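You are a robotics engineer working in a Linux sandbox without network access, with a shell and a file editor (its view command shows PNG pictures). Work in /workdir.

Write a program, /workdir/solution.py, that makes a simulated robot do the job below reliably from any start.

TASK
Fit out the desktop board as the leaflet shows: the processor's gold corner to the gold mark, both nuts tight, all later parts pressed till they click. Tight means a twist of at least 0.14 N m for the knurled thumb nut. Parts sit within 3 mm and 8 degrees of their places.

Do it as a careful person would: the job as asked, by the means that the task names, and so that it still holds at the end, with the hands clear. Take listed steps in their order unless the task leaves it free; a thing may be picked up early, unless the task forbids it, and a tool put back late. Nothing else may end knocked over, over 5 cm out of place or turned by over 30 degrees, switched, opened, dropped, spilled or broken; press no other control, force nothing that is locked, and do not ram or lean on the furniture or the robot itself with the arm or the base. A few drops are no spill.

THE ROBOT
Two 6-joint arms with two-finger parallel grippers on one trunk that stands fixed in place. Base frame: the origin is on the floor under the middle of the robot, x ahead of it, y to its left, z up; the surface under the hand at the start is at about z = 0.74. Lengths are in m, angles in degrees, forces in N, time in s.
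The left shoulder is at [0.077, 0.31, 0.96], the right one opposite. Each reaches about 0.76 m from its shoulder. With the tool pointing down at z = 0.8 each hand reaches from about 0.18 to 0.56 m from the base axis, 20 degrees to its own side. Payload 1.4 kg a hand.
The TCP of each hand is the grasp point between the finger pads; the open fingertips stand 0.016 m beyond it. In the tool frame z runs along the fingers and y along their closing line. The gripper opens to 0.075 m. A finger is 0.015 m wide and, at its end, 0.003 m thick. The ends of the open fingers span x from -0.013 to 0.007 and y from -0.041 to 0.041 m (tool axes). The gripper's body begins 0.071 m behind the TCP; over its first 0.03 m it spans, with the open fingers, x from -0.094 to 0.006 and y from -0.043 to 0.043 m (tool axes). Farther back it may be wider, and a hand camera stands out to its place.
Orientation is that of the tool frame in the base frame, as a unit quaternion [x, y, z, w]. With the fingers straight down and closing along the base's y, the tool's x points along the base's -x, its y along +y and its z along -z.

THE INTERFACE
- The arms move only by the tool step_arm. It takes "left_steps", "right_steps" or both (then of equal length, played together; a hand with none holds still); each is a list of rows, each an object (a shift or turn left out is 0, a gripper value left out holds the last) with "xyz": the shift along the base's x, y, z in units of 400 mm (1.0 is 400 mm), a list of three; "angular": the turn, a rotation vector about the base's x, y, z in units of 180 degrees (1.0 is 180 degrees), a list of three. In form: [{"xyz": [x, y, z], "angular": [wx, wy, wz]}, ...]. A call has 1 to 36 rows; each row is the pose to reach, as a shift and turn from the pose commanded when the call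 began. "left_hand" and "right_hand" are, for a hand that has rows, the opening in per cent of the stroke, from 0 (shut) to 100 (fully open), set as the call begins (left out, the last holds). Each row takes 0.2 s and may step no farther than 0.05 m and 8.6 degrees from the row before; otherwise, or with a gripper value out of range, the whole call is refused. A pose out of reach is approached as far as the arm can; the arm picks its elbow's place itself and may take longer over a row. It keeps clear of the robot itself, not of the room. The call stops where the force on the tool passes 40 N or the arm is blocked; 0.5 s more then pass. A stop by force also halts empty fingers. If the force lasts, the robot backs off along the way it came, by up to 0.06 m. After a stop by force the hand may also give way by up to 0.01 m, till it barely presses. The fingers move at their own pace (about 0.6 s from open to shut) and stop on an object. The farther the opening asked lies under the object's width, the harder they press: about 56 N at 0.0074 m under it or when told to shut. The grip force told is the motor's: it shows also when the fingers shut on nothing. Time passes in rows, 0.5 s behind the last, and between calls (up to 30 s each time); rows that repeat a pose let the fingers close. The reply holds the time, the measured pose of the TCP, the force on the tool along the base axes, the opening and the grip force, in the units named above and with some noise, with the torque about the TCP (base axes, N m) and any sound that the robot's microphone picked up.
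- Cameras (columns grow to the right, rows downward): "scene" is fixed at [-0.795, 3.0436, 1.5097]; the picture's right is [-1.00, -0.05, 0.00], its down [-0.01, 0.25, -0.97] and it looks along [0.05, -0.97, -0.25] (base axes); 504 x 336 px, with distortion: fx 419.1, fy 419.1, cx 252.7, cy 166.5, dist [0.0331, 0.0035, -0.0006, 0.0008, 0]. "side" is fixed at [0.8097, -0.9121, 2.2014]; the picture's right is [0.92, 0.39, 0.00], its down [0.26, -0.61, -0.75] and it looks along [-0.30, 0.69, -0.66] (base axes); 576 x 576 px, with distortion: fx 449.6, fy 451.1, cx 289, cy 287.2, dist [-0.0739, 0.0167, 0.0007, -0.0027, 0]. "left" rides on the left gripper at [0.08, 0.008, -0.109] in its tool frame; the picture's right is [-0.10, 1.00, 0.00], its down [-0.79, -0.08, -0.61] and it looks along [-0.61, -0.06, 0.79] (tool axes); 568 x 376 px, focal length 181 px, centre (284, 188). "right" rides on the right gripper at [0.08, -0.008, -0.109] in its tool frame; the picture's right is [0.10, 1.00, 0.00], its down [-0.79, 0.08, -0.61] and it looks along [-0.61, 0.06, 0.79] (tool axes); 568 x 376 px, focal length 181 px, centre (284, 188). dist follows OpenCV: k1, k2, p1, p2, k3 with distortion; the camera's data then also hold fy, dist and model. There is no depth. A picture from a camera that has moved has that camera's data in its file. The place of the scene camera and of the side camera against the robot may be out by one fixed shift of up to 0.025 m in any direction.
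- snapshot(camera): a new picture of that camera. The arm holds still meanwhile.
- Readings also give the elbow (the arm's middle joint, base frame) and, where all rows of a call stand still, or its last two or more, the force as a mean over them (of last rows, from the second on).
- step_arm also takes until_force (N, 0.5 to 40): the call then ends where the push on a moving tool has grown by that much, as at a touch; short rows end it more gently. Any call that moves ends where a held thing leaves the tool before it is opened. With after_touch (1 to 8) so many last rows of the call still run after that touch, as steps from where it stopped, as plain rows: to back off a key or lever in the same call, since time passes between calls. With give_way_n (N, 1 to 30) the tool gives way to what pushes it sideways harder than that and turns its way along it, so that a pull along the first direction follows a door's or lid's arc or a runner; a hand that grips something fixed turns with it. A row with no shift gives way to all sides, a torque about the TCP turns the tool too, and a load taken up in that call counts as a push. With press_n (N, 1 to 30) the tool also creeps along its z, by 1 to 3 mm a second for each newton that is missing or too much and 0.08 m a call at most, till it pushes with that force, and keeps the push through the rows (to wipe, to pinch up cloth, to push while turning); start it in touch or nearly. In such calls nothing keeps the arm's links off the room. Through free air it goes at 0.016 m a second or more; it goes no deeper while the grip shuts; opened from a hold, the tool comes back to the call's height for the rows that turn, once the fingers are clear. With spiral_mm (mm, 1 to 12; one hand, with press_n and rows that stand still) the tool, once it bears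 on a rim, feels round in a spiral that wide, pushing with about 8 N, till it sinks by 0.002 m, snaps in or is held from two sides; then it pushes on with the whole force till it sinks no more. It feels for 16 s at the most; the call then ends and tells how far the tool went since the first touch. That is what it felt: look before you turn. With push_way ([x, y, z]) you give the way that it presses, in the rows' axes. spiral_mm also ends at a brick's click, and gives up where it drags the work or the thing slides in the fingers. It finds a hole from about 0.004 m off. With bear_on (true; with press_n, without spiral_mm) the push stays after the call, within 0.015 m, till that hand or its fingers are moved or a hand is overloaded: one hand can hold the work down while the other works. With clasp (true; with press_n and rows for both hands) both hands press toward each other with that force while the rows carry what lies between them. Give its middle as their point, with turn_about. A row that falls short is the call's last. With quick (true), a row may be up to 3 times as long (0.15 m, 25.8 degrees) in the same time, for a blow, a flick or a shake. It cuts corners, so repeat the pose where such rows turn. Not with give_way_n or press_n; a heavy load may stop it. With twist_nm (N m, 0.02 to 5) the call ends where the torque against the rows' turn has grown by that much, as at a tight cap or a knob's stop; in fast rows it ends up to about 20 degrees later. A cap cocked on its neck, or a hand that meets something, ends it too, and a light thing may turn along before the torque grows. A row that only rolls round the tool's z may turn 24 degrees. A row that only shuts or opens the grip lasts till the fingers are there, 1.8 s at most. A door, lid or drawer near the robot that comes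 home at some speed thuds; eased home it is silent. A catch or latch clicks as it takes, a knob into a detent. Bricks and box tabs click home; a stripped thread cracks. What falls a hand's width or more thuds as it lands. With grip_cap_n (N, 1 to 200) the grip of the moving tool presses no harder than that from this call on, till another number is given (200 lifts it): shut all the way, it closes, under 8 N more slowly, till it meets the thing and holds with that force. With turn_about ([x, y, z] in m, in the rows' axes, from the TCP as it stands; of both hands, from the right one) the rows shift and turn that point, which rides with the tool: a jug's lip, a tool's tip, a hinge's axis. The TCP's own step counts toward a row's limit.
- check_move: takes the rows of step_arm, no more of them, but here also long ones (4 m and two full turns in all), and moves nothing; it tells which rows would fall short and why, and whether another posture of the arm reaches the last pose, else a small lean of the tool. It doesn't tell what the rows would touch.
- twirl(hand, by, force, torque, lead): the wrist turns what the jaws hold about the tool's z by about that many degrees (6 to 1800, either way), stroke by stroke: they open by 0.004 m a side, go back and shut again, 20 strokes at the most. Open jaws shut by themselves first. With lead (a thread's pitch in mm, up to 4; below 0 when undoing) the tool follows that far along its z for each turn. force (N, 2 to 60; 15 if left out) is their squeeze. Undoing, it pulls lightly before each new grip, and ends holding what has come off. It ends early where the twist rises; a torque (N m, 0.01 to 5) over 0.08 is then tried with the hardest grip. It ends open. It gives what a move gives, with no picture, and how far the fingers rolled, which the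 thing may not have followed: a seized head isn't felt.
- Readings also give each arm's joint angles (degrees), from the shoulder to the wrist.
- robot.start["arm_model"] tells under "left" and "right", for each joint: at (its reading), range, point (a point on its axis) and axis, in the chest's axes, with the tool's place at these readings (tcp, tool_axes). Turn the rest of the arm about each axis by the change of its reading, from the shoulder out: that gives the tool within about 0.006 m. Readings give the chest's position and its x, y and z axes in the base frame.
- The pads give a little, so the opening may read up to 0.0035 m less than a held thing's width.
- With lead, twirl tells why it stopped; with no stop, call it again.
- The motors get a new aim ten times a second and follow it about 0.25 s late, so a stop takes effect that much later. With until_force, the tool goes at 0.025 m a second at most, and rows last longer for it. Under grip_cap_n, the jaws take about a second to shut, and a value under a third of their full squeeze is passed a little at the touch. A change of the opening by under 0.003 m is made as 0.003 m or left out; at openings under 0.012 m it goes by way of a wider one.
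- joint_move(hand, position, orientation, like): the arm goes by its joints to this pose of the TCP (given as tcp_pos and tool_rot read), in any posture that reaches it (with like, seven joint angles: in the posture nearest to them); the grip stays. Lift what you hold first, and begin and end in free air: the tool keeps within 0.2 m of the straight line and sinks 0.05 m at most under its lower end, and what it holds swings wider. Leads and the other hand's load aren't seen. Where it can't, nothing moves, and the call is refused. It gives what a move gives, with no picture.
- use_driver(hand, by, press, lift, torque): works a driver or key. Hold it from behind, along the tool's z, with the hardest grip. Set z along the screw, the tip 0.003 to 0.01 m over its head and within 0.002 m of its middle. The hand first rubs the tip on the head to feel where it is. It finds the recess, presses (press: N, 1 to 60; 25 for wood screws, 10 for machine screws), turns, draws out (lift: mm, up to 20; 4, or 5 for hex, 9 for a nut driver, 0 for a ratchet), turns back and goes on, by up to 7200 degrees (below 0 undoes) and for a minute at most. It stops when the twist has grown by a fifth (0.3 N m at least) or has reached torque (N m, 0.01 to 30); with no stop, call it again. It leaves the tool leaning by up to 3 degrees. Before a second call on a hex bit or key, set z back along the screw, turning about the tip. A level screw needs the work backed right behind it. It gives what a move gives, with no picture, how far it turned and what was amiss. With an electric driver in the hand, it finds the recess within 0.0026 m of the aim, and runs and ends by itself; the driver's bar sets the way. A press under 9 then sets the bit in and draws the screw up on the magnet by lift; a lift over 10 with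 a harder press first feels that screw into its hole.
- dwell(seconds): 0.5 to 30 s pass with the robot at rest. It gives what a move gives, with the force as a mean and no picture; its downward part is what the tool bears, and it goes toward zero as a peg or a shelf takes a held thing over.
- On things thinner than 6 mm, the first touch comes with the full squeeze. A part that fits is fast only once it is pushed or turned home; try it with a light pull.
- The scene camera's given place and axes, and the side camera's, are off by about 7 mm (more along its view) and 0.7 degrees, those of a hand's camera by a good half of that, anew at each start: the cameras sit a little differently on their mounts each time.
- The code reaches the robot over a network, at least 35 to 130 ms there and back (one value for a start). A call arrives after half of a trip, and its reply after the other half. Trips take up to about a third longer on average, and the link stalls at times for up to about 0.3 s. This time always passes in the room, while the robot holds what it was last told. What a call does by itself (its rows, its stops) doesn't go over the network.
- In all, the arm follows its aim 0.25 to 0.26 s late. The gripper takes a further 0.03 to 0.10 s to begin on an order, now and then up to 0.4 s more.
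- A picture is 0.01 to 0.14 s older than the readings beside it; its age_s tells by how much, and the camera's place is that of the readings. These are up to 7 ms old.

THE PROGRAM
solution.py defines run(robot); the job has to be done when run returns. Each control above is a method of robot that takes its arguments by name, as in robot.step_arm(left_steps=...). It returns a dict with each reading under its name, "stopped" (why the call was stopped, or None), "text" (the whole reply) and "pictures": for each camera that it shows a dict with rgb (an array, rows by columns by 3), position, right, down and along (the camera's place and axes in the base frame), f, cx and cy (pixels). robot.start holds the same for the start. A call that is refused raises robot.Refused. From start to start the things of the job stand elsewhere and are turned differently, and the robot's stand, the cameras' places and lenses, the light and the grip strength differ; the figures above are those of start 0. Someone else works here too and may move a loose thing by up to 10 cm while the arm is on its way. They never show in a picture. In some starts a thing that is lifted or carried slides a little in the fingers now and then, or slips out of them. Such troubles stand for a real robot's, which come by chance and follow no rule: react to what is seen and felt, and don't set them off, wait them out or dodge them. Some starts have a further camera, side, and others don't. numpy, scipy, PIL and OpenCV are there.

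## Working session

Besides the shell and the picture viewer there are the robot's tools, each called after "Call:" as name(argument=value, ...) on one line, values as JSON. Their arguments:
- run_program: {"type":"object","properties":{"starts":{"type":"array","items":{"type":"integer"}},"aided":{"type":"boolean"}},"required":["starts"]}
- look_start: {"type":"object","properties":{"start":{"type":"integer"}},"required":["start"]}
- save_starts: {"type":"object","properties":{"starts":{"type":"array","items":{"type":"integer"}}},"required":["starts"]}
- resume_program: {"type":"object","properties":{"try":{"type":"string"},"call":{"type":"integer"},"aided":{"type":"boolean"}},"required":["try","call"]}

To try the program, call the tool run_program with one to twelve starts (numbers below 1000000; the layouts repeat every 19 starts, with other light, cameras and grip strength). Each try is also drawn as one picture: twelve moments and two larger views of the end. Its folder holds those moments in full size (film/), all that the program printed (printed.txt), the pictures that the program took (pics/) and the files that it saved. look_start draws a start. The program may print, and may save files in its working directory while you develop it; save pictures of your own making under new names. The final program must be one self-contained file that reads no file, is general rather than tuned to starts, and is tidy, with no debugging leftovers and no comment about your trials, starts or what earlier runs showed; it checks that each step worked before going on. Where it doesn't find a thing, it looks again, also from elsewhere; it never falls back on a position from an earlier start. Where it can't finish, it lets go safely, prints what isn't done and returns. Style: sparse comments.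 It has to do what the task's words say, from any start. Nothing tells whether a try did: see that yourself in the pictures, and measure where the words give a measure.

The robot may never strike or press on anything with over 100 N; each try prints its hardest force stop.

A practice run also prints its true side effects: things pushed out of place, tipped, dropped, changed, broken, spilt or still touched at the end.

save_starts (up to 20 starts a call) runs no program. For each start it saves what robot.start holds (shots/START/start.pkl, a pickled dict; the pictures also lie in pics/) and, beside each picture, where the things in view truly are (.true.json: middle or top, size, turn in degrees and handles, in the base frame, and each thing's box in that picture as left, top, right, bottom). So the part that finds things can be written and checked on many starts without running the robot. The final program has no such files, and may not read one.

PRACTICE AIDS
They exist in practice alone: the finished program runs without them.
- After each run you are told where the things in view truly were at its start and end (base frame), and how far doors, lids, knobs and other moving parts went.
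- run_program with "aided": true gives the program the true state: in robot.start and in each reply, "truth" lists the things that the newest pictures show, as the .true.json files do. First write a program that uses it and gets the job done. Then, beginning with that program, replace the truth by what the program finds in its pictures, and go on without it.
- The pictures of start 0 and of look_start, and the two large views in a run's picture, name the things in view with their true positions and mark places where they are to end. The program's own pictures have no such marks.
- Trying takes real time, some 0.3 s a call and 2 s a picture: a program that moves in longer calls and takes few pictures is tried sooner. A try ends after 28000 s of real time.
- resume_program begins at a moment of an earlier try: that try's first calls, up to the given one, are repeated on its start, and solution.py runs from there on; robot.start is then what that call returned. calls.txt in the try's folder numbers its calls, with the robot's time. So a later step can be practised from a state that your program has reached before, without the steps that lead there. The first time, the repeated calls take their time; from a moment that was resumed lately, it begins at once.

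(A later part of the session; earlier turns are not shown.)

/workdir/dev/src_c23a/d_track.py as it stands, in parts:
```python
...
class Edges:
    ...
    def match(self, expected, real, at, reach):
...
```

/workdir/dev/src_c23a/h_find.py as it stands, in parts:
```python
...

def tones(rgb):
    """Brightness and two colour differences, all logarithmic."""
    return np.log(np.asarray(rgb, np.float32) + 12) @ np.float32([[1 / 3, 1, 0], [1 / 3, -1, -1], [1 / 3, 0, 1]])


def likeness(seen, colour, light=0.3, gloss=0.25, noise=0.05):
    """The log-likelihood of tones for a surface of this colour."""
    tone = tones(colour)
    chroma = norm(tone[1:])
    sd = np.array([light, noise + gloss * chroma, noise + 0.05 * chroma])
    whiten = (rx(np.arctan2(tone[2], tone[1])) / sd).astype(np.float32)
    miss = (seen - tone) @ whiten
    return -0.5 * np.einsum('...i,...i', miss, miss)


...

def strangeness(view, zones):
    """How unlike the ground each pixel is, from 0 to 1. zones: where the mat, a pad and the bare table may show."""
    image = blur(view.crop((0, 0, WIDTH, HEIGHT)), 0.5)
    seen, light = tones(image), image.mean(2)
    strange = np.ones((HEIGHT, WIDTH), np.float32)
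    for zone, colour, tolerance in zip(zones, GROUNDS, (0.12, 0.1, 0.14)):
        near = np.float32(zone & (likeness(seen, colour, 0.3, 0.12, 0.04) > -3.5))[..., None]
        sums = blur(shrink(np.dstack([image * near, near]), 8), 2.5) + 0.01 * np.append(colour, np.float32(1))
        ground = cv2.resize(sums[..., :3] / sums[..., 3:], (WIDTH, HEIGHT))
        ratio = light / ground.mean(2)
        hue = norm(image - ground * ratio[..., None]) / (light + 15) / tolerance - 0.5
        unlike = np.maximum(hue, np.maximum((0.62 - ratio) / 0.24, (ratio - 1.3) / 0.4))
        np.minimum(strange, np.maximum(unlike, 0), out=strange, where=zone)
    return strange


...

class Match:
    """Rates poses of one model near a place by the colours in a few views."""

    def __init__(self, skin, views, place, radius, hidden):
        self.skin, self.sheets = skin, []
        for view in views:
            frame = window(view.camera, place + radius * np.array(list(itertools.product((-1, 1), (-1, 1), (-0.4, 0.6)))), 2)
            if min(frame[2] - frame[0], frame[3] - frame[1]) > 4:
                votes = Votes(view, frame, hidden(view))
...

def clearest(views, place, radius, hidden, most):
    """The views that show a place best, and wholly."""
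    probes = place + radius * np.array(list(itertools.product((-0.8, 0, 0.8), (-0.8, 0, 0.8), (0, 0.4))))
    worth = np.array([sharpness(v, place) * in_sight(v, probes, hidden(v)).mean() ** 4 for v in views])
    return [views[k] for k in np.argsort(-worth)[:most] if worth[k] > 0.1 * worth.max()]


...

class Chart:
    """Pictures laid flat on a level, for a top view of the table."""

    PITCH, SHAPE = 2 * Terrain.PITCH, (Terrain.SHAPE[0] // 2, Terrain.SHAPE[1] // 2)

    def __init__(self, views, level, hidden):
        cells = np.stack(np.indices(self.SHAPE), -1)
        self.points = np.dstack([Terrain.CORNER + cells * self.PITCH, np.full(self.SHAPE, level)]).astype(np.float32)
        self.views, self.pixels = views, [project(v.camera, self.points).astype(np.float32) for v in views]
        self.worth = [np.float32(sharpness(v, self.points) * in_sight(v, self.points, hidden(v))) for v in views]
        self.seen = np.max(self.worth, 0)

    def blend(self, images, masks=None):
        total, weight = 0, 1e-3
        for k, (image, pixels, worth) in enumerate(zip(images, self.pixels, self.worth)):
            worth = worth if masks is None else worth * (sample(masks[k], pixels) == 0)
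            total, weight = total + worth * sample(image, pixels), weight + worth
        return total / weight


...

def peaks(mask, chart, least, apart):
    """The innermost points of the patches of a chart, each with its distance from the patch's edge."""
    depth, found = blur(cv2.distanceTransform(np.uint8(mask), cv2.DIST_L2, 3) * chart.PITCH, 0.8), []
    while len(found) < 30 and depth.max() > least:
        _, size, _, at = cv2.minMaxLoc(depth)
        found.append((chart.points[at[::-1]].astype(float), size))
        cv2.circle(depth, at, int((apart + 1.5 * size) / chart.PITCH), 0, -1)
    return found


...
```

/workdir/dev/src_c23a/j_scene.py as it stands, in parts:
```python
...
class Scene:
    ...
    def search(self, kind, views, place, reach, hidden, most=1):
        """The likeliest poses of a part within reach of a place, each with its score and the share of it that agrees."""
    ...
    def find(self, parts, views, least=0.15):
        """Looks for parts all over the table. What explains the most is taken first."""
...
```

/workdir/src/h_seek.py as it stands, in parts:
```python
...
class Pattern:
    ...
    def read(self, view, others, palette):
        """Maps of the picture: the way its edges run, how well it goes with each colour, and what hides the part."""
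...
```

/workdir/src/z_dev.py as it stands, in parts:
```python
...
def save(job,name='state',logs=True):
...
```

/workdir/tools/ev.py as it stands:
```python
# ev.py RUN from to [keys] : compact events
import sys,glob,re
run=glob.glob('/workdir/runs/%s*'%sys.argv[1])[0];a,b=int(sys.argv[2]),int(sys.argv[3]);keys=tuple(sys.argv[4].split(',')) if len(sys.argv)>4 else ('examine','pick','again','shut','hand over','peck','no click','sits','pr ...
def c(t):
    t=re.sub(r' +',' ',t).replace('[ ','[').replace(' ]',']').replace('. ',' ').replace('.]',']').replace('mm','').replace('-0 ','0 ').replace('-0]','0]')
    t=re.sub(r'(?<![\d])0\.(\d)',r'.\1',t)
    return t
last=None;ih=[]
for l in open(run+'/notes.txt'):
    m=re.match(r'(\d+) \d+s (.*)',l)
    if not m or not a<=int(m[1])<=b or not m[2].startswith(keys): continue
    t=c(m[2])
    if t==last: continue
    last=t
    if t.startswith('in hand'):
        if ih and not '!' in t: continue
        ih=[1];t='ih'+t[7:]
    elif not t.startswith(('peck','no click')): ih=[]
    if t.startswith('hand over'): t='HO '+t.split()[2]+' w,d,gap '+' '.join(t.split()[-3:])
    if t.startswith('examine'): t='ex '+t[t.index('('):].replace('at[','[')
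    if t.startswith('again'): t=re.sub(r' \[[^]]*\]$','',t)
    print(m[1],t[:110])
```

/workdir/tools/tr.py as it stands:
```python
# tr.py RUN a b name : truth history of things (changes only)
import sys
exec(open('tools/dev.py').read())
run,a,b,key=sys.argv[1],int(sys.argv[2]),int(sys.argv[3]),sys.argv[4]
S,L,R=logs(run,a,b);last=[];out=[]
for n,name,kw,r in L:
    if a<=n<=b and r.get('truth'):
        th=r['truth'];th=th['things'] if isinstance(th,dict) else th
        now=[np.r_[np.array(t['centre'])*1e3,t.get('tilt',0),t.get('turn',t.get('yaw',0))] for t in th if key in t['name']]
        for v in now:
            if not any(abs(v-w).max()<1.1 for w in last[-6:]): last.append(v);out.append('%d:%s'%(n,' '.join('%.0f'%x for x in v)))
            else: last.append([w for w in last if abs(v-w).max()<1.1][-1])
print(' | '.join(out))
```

```bash
cd /workdir && python3 - <<'E'
import re
s=open('src/h_find.py').read()
for name in ('def tones','def likeness','def strangeness','class Chart','class Match','def peaks','def clearest'):
    m=re.search(r'^%s.*?(?=^\S|\Z)'%name,s[:],re.S|re.M)
    i=s.find(name)
    if i<0: print('no',name);continue
    j=re.search(r'\n\n\n',s[i:]);print(s[i:i+j.start()] if j else s[i:])
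E
```

```text
def tones(rgb):
    """Brightness and two colour differences, all logarithmic."""
    return np.log(np.asarray(rgb, np.float32) + 12) @ np.float32([[1 / 3, 1, 0], [1 / 3, -1, -1], [1 / 3, 0, 1]])
def likeness(seen, colour, light=0.3, gloss=0.25, noise=0.05):
    """The log-likelihood of tones for a surface of this colour."""
    tone = tones(colour)
    chroma = norm(tone[1:])
    sd = np.array([light, noise + gloss * chroma, noise + 0.05 * chroma])
    whiten = (rx(np.arctan2(tone[2], tone[1])) / sd).astype(np.float32)
    miss = (seen - tone) @ whiten
    return -0.5 * np.einsum('...i,...i', miss, miss)
def strangeness(view, zones):
    """How unlike the ground each pixel is, from 0 to 1. zones: where the mat, a pad and the bare table may show."""
    image = blur(view.crop((0, 0, WIDTH, HEIGHT)), 0.5)
    seen, light = tones(image), image.mean(2)
    strange = np.ones((HEIGHT, WIDTH), np.float32)
    for zone, colour, tolerance in zip(zones, GROUNDS, (0.12, 0.1, 0.14)):
        near = np.float32(zone & (likeness(seen, colour, 0.3, 0.12, 0.04) > -3.5))[..., None]
        sums = blur(shrink(np.dstack([image * near, near]), 8), 2.5) + 0.01 * np.append(colour, np.float32(1))
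        ground = cv2.resize(sums[..., :3] / sums[..., 3:], (WIDTH, HEIGHT))
        ratio = light / ground.mean(2)
        hue = norm(image - ground * ratio[..., None]) / (light + 15) / tolerance - 0.5
        unlike = np.maximum(hue, np.maximum((0.62 - ratio) / 0.24, (ratio - 1.3) / 0.4))
        np.minimum(strange, np.maximum(unlike, 0), out=strange, where=zone)
    return strange
class Chart:
    """Pictures laid flat on a level, for a top view of the table."""

    PITCH, SHAPE = 2 * Terrain.PITCH, (Terrain.SHAPE[0] // 2, Terrain.SHAPE[1] // 2)

    def __init__(self, views, level, hidden):
        cells = np.stack(np.indices(self.SHAPE), -1)
        self.points = np.dstack([Terrain.CORNER + cells * self.PITCH, np.full(self.SHAPE, level)]).astype(np.float32)
        self.views, self.pixels = views, [project(v.camera, self.points).astype(np.float32) for v in views]
        self.worth = [np.float32(sharpness(v, self.points) * in_sight(v, self.points, hidden(v))) for v in views]
        self.seen = np.max(self.worth, 0)

    def blend(self, images, masks=None):
        total, weight = 0, 1e-3
        for k, (image, pixels, worth) in enumerate(zip(images, self.pixels, self.worth)):
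            worth = worth if masks is None else worth * (sample(masks[k], pixels) == 0)
            total, weight = total + worth * sample(image, pixels), weight + worth
        return total / weight
class Match:
    """Rates poses of one model near a place by the colours in a few views."""

    def __init__(self, skin, views, place, radius, hidden):
        self.skin, self.sheets = skin, []
        for view in views:
            frame = window(view.camera, place + radius * np.array(list(itertools.product((-1, 1), (-1, 1), (-0.4, 0.6)))), 2)
            if min(frame[2] - frame[0], frame[3] - frame[1]) > 4:
                votes = Votes(view, frame, hidden(view))
                sheets = [blur(votes.of(colour), 0.6) for colour in skin.palette] + [votes.open]
                self.sheets.append((view.camera, frame, np.pad(sheets, ((0, 0), (1, 1), (1, 1))), sharpness(view, place)))

    def rate(self, poses, scale=1.0):
        """The area that agrees less the area that doesn't, and the whole area in sight."""
        middle = self.skin.points.mean(0)
        points = middle + scale * (self.skin.points - middle)
        score, area, weight = np.zeros(len(poses)), np.zeros(len(poses)), 1e-9
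        for camera, frame, sheets, worth in self.sheets:
            M = (inv(camera) @ poses).astype(np.float32)
            local = M[:, :3, :3] @ np.float32(points.T) + M[:, :3, 3:]
            depth = np.maximum(local[:, 2], 0.004)
            u, v = [np.clip(local[:, k] / depth * FOCAL + np.float32(CENTRE[k] - frame[k] + 1.5), 0,
                            sheets.shape[2 - k] - 1).astype(np.int32) for k in (0, 1)]
            eye = apply(inv(M), np.zeros((1, 3)))[:, 0] - middle
            facing = np.maximum(np.float32(eye / norm(eye)[:, None]) @ np.float32(self.skin.normals.T), 0) * scale ** 2
            score += worth * (facing * sheets[self.skin.shades, v, u]).sum(1)
            area += worth * (facing * sheets[-1, v, u]).sum(1)
            weight += worth
        return score / weight, area / weight

    def climb(self, poses, step, angle):
        """Moves each pose over the table to where it rates best."""
        steps = np.vstack([np.zeros(4), np.eye(4), -np.eye(4)])
        for size in (1, 1, 1, 0.5, 0.5, 0.25):
            tries = pose(rz(steps[:, 3] * angle * size) @ poses[:, None, :3, :3], 0 * X)
            centres = apply(poses, self.skin.points.mean(0, keepdims=True)) + steps[:, :3] * (1, 1, 0) * step * size
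            tries[..., :3, 3] = centres - tries[..., :3, :3] @ self.skin.points.mean(0)
            score = self.rate(tries.reshape(-1, 4, 4))[0].reshape(len(poses), -1)
            poses = tries[np.arange(len(poses)), score.argmax(1)]
        return poses, score.max(1)
def peaks(mask, chart, least, apart):
    """The innermost points of the patches of a chart, each with its distance from the patch's edge."""
    depth, found = blur(cv2.distanceTransform(np.uint8(mask), cv2.DIST_L2, 3) * chart.PITCH, 0.8), []
    while len(found) < 30 and depth.max() > least:
        _, size, _, at = cv2.minMaxLoc(depth)
        found.append((chart.points[at[::-1]].astype(float), size))
        cv2.circle(depth, at, int((apart + 1.5 * size) / chart.PITCH), 0, -1)
    return found
def clearest(views, place, radius, hidden, most):
    """The views that show a place best, and wholly."""
    probes = place + radius * np.array(list(itertools.product((-0.8, 0, 0.8), (-0.8, 0, 0.8), (0, 0.4))))
    worth = np.array([sharpness(v, place) * in_sight(v, probes, hidden(v)).mean() ** 4 for v in views])
    return [views[k] for k in np.argsort(-worth)[:most] if worth[k] > 0.1 * worth.max()]
```

```bash
cd /workdir && cat > tools/sl.py <<'E'
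import sys,glob,re
for run in sorted(glob.glob('/workdir/runs/04[0-9]*')+glob.glob('/workdir/runs/039*')):
    try: L=open(run+'/notes.txt').read().split('\n')
    except: continue
    shut=None;pk=0
    for l in L:
        m=re.match(r'(\d+) (\d+)s (.*)',l)
        if not m: continue
        if m[3].startswith('shut'): shut=(int(m[1]),int(m[2]));pk=0
        if m[3].startswith('peck'): pk+=1
        if m[3].startswith('SLIP'): print(run[-12:].replace('start',''),m[1],'+%d calls %ds pecks %d'%(int(m[1])-shut[0],int(m[2])-shut[1],pk),re.sub(' +',' ',m[3][5:]).split(' z[')[0])
E
python3 tools/sl.py
```

```text
/039_59 151 +5 calls 6s pecks 0 cooler at[ 615 -177 767]
/039_59 642 +3 calls 4s pecks 0 long heat sink at[ 641 -393 774]
/039_59 957 +39 calls 62s pecks 1 memory stick at[471 60 766]
/039_67 145 +5 calls 7s pecks 0 cooler at[ 498 -175 811]
/039_70 904 +5 calls 10s pecks 0 clock cell at[445 -2 902]
/039_71 161 +5 calls 7s pecks 0 cooler at[ 511 -211 808]
/039_73 765 +3 calls 4s pecks 0 long heat sink at[390 274 774]
/042_76 540 +3 calls 4s pecks 0 wireless module at[425 163 773]
/042_77 536 +7 calls 18s pecks 0 start button at[439 112 750]
/042_80 438 +72 calls 138s pecks 2 network card at[ 572 -114 723]
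/042_83 404 +5 calls 10s pecks 0 video card at[518 147 819]
/042_85 316 +7 calls 20s pecks 0 buzzer at[ 486 -489 760]
/046_87 904 +5 calls 16s pecks 0 long heat sink at[ 583 -533 917]
/047_94 157 +5 calls 7s pecks 0 cooler at[ 720 -526 940]
048_110 493 +5 calls 8s pecks 0 clock cell at[540 83 820]
049_134 58 +5 calls 6s pecks 0 processor at[ 510 -145 827]
049_146 1169 +1 calls 3s pecks 0 memory stick at[518 17 796]
049_147 1129 +3 calls 4s pecks 0 video card at[ 585 -390 771]
049_149 920 +31 calls 56s pecks 1 buzzer at[669 130 772]
049_150 1003 +3 calls 4s pecks 0 drive heat sink at[ 484 -497 778]
```

```bash
cd /workdir && python3 tools/ev.py 049_start150 531 760 'examine,pick,shut,STUCK,!!,again,arrive,drag' | cut -c1-125 | head -60; (ulimit -v 3000000; timeout 200 python3 -u tools/tr.py 049_start150 531 811 'long')
```

```text
534 ex ((.44 .62 .90) (.30 .44 .86) (.35 .54 .67) (.31 .48 .69)) [715 -55 748] z[-.97 -.01 .23] y[-.01 1 .01] E(1 
537 ex ((.52 .83 .90) (.47 .44 .89) (.46 .63 .71) (.42 .50 .70)) [720 -52 746] z[-1 -.05 .05] y[-.04 1 .05] E(6 3 
537 drag right 64 at[694 -16 762] z[.47 .55 -.7] y[-.57 -.42 -.71] [3.5 -33.8 0] 15.0
541 again .46/.84/1.0 [-2.4 .4 -2 -2.1 2.7 -2.6] E(3 4 -4 t84/79)
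542 arrive [-1.2 -3.1 -.4]
543 dragged [5.9 -32.3 2.3] [13.8 5.4 -3.1]
551 ex ((.49 .86 .86) (.42 .44 .80) (.36 .62 .68) (.30 .72 .64)) [720 -77 747] z[-.99 0 -.1] y[.01 1 -.08] E(2 1 -
551 drag right 65 at[708 -35 762] z[.46 .66 -.59] y[-.63 -.22 -.74] [-.02 -.09 0] 15.0
553 again .51/.92/1.0! [-2.2 6 .1 2.8 4.9 1.2] E(0 7 0 t91/90)
554 arrive [-1 1.3 1.2]
555 dragged [-.01 -.09 .01] [12.1 2 -2.6]
563 ex ((.49 .57 .90) (.38 .37 .82) (.37 .61 .67)) [713 -116 747] z[-.98 -.01 .21] y[-.01 1 0] E(-1 3 3 t78/90)
563 drag right 69 at[694 -82 766] z[.38 .71 -.6] y[-.7 -.21 -.68] [0 -34 0] 15.0
565 again .62/.69/1.0! [.4 1.2 1.7 -.9 -4.4 -.1] E(0 4 4 t82/90)
566 arrive [-.4 0 .7]
567 dragged [.1 -31.9 1.8] [10.2 3 -4.9]
575 ex ((.47 .61 .91) (.43 .37 .88) (.43 .63 .68)) [714 -136 747] z[-.97 -.04 .23] y[-.05 1 0] E(-1 2 3 t77/90)
575 drag right 73 at[696 -102 766] z[.34 .71 -.61] y[-.67 -.28 -.69] [-.4 -34 0] 15.0
577 again .60/.58/1.0 [.3 -.2 .6 .3 -.1 .2] E(-1 1 3 t77/90)
578 arrive [.5 -.2 -.2]
579 dragged [.1 -31.3 2.1] [11.8 2.4 -3.7]
587 ex ((.54 .74 .85) (.41 .41 .81) (.32 .69 .69) (.33 .65 .64)) [718 -156 746] z[-1 -.04 -.01] y[-.04 1 -.07] E(1
587 drag right 77 at[699 -121 762] z[.36 .7 -.61] y[-.68 -.26 -.69] [0 -34 0] 15.0
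589 again .46/.89/1.0! [-.6 4.1 1 1.5 -.1 .8] E(1 4 0 t91/90)
590 arrive [-2.1 1.4 1.6]
591 dragged [1.9 -33.4 1.8] [11.9 1.8 -4.8]
599 ex ((.60 .78 .85) (.34 .52 .81) (.41 .67 .69) (.30 .74 .64)) [723 -175 747] z[-.99 -.07 -.09] y[-.06 .99 -.08]
599 drag right 81 at[706 -140 763] z[.38 .69 -.61] y[-.68 -.24 -.69] [-2.5 -33.9 0] 15.0
601 again .49/.87/1.0 [-1.7 .9 0 1.9 2.1 0] E(1 4 0 t93/90)
602 arrive [-2.1 -1.4 .5]
603 dragged [-.6 -31.5 2.6] [11.6 1.4 -3.5]
611 ex ((.58 .77 .87) (.34 .46 .83) (.36 .75 .69) (.25 .76 .65)) [721 -187 747] z[-1 -.07 -.07] y[-.06 .99 -.09] E
611 pick long heat sink right at[710 -187 762] z[.7 -.02 -.72] y[-.06 .99 -.09] 56.0 72.0 14.3
613 again .37/.53/1.0! [13.8 -4.1 2.8 .8 -.6 -2.8] E(15 2 3 t95/90)
616 ex ((.55 .76 .75) (.41 .63 .85) (.27 .40 .79) (.30 .74 .67) (.24 .77 .62)) [721 -187 748] z[-.99 -.08 -.07] y[
616 pick long heat sink right at[693 -189 760] z[.63 -.01 -.77] y[-.08 .99 -.08] 56.0 64.0 17.5
619 again .31/.46/1.0! [13.2 -4.5 1.6 -.4 -2 -7.1] E(15 2 3 t96/90)
622 ex ((.49 .70 .74) (.39 .34 .64) (.39 .53 .56) (.30 .19 .57)) [720 -191 747] z[-.99 -.09 .04] y[-.09 1 -.01] E(
622 pick long heat sink right at[692 -194 760] z[.61 .05 -.79] y[-.09 1 -.01] 56.0 72.0 14.2
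625 again .14/.69/.7 [4.3 .7 -.1 .7 -.4 .6] E(5 1 1 t88/90)
625 STUCK the long heat sink could not be picked up
631 ex () () ()
668 ex ((.98 .70 .77) (.95 .68 .79) (.85 .77 .72) (.38 .48 .65)) [405 -185 746] z[.19 -.98 -.03] y[-.98 -.19 -.03]
711 ex ((1.05 .81 .79) (1.03 .86 .77) (.86 .63 .66) (.75 .58 .63)) [408 -204 745] z[-.18 .98 .02] y[.98 .18 -.03] 
713 ex ((.45 .76 .87) (.25 .46 .85) (.26 .47 .66) (.24 .58 .68)) [722 -192 746] z[-1 -.08 -.02] y[-.08 1 -.04] E(2
713 pick long heat sink right at[709 -193 759] z[.66 .02 -.75] y[-.08 1 -.04] 56.0 72.0 16.0
715 again .44/.50/1.0! [13.7 0 -.9 1.1 4.5 -5.9] E(16 1 1 t87/90)
718 ex ((.61 .69 .87) (.36 .46 .85) (.35 .56 .72) (.16 .47 .69)) [721 -189 747] z[-.99 -.1 .02] y[-.1 .99 .03] E(1
718 pick long heat sink right at[690 -193 762] z[.62 .09 -.78] y[-.1 .99 .03] 56.0 68.8 12.2
721 again .09/.73/.7 [3.5 .8 -.2 -.1 0 1.3] E(4 3 1 t89/90)
724 ex ((.53 .73 .87) (.33 .42 .83) (.36 .73 .69) (.23 .39 .64)) [722 -191 747] z[-1 -.08 -.02] y[-.08 .99 -.07] E
724 pick long heat sink right at[709 -191 759] z[.66 0 -.75] y[-.08 .99 -.07] 56.0 67.2 16.1
727 again .23/.51/.7 [-.5 -.4 1.1 1.7 .3 -1.1] E(2 1 2 t91/90)
730 ex ((.45 .79 .73) (.45 .50 .59) (.40 .22 .60) (.25 .30 .66)) [721 -190 746] z[-1 -.08 .04] y[-.08 .99 -.06] E(
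730 pick long heat sink right at[693 -192 760] z[.62 0 -.79] y[-.08 .99 -.06] 56.0 64.0 16.0
733 again .44/.54/1.0! [11.2 12.5 .7 -.3 .8 -4] E(12 15 2 t87/90)
736 ex ((.57 .70 .87) (.43 .39 .84) (.34 .48 .74) (.42 .66 .69)) [722 -192 746] z[-1 -.07 -.02] y[-.07 1 -.06] E(3
736 pick long heat sink right at[694 -194 759] z[.66 0 -.76] y[-.07 1 -.06] 56.0 68.8 16.0
739 again .25/.57/.7 [-.3 .3 .9 1.1 .6 -.4] E(2 0 2 t90/90)
742 ex ((.40 .62 .76) (.43 .21 .60) (.42 .52 .59) (.27 .30 .66)) [720 -190 746] z[-1 -.09 .03] y[-.09 1 -.02] E(1 
531:453 -107 768 0 90 | 531:702 -55 749 79 -89 | 543:706 -77 747 90 -89 | 555:702 -119 747 90 -90 | 567:704 -138 747 90 -88 | 579:705 -157 747 90 -87 | 591:708 -179 747 90 -85 | 603:708 -193 747 90 -85
```

```bash
cd /workdir && (ulimit -v 3000000; timeout 200 python3 -u tools/shots.py 049_start150 4 3 611 613 625 721 611r 613r 625r 721r ); python3 -c "
from PIL import Image
i=Image.open('/workdir/v/a.png');i.resize((i.width*3//4,i.height*3//4)).save('/workdir/v/a.png')"; grep -n "def long_sink" -A9 src/c_models.py; sed -n 73,74p src/i_kinds.py
```

```text
111:def long_sink_outline():
112-    return [box(14, 56, (0, 9.7), GREY), box(14, 56, (9.7, 24), np.multiply(GREY, 0.7))]
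113-
114-
115:def long_sink():
116-    return [box(14, 56, (0, 9.7), GREY)] + [box(14, 1.1, (9.7, 24), GREY, (0, y)) for y in np.linspace(-27.45, 27.45, 14)]
117-
118-
119-def cell():
120-    return [disc((0, 10), 20, 3.2, SILVER, axis=0, sides=20)]
121-
122-
123-def cell_top():
124-    angles = np.radians(np.linspace(-23.6, 203.6, 13))
         Kind('long heat sink', long_sink(), [(-109, 18, 1), (-109, -48, 1)], 2, 2.5, 'front | up down', [box(14, 56, (0, 24), GREY)],
              plain=long_sink_outline())],
```

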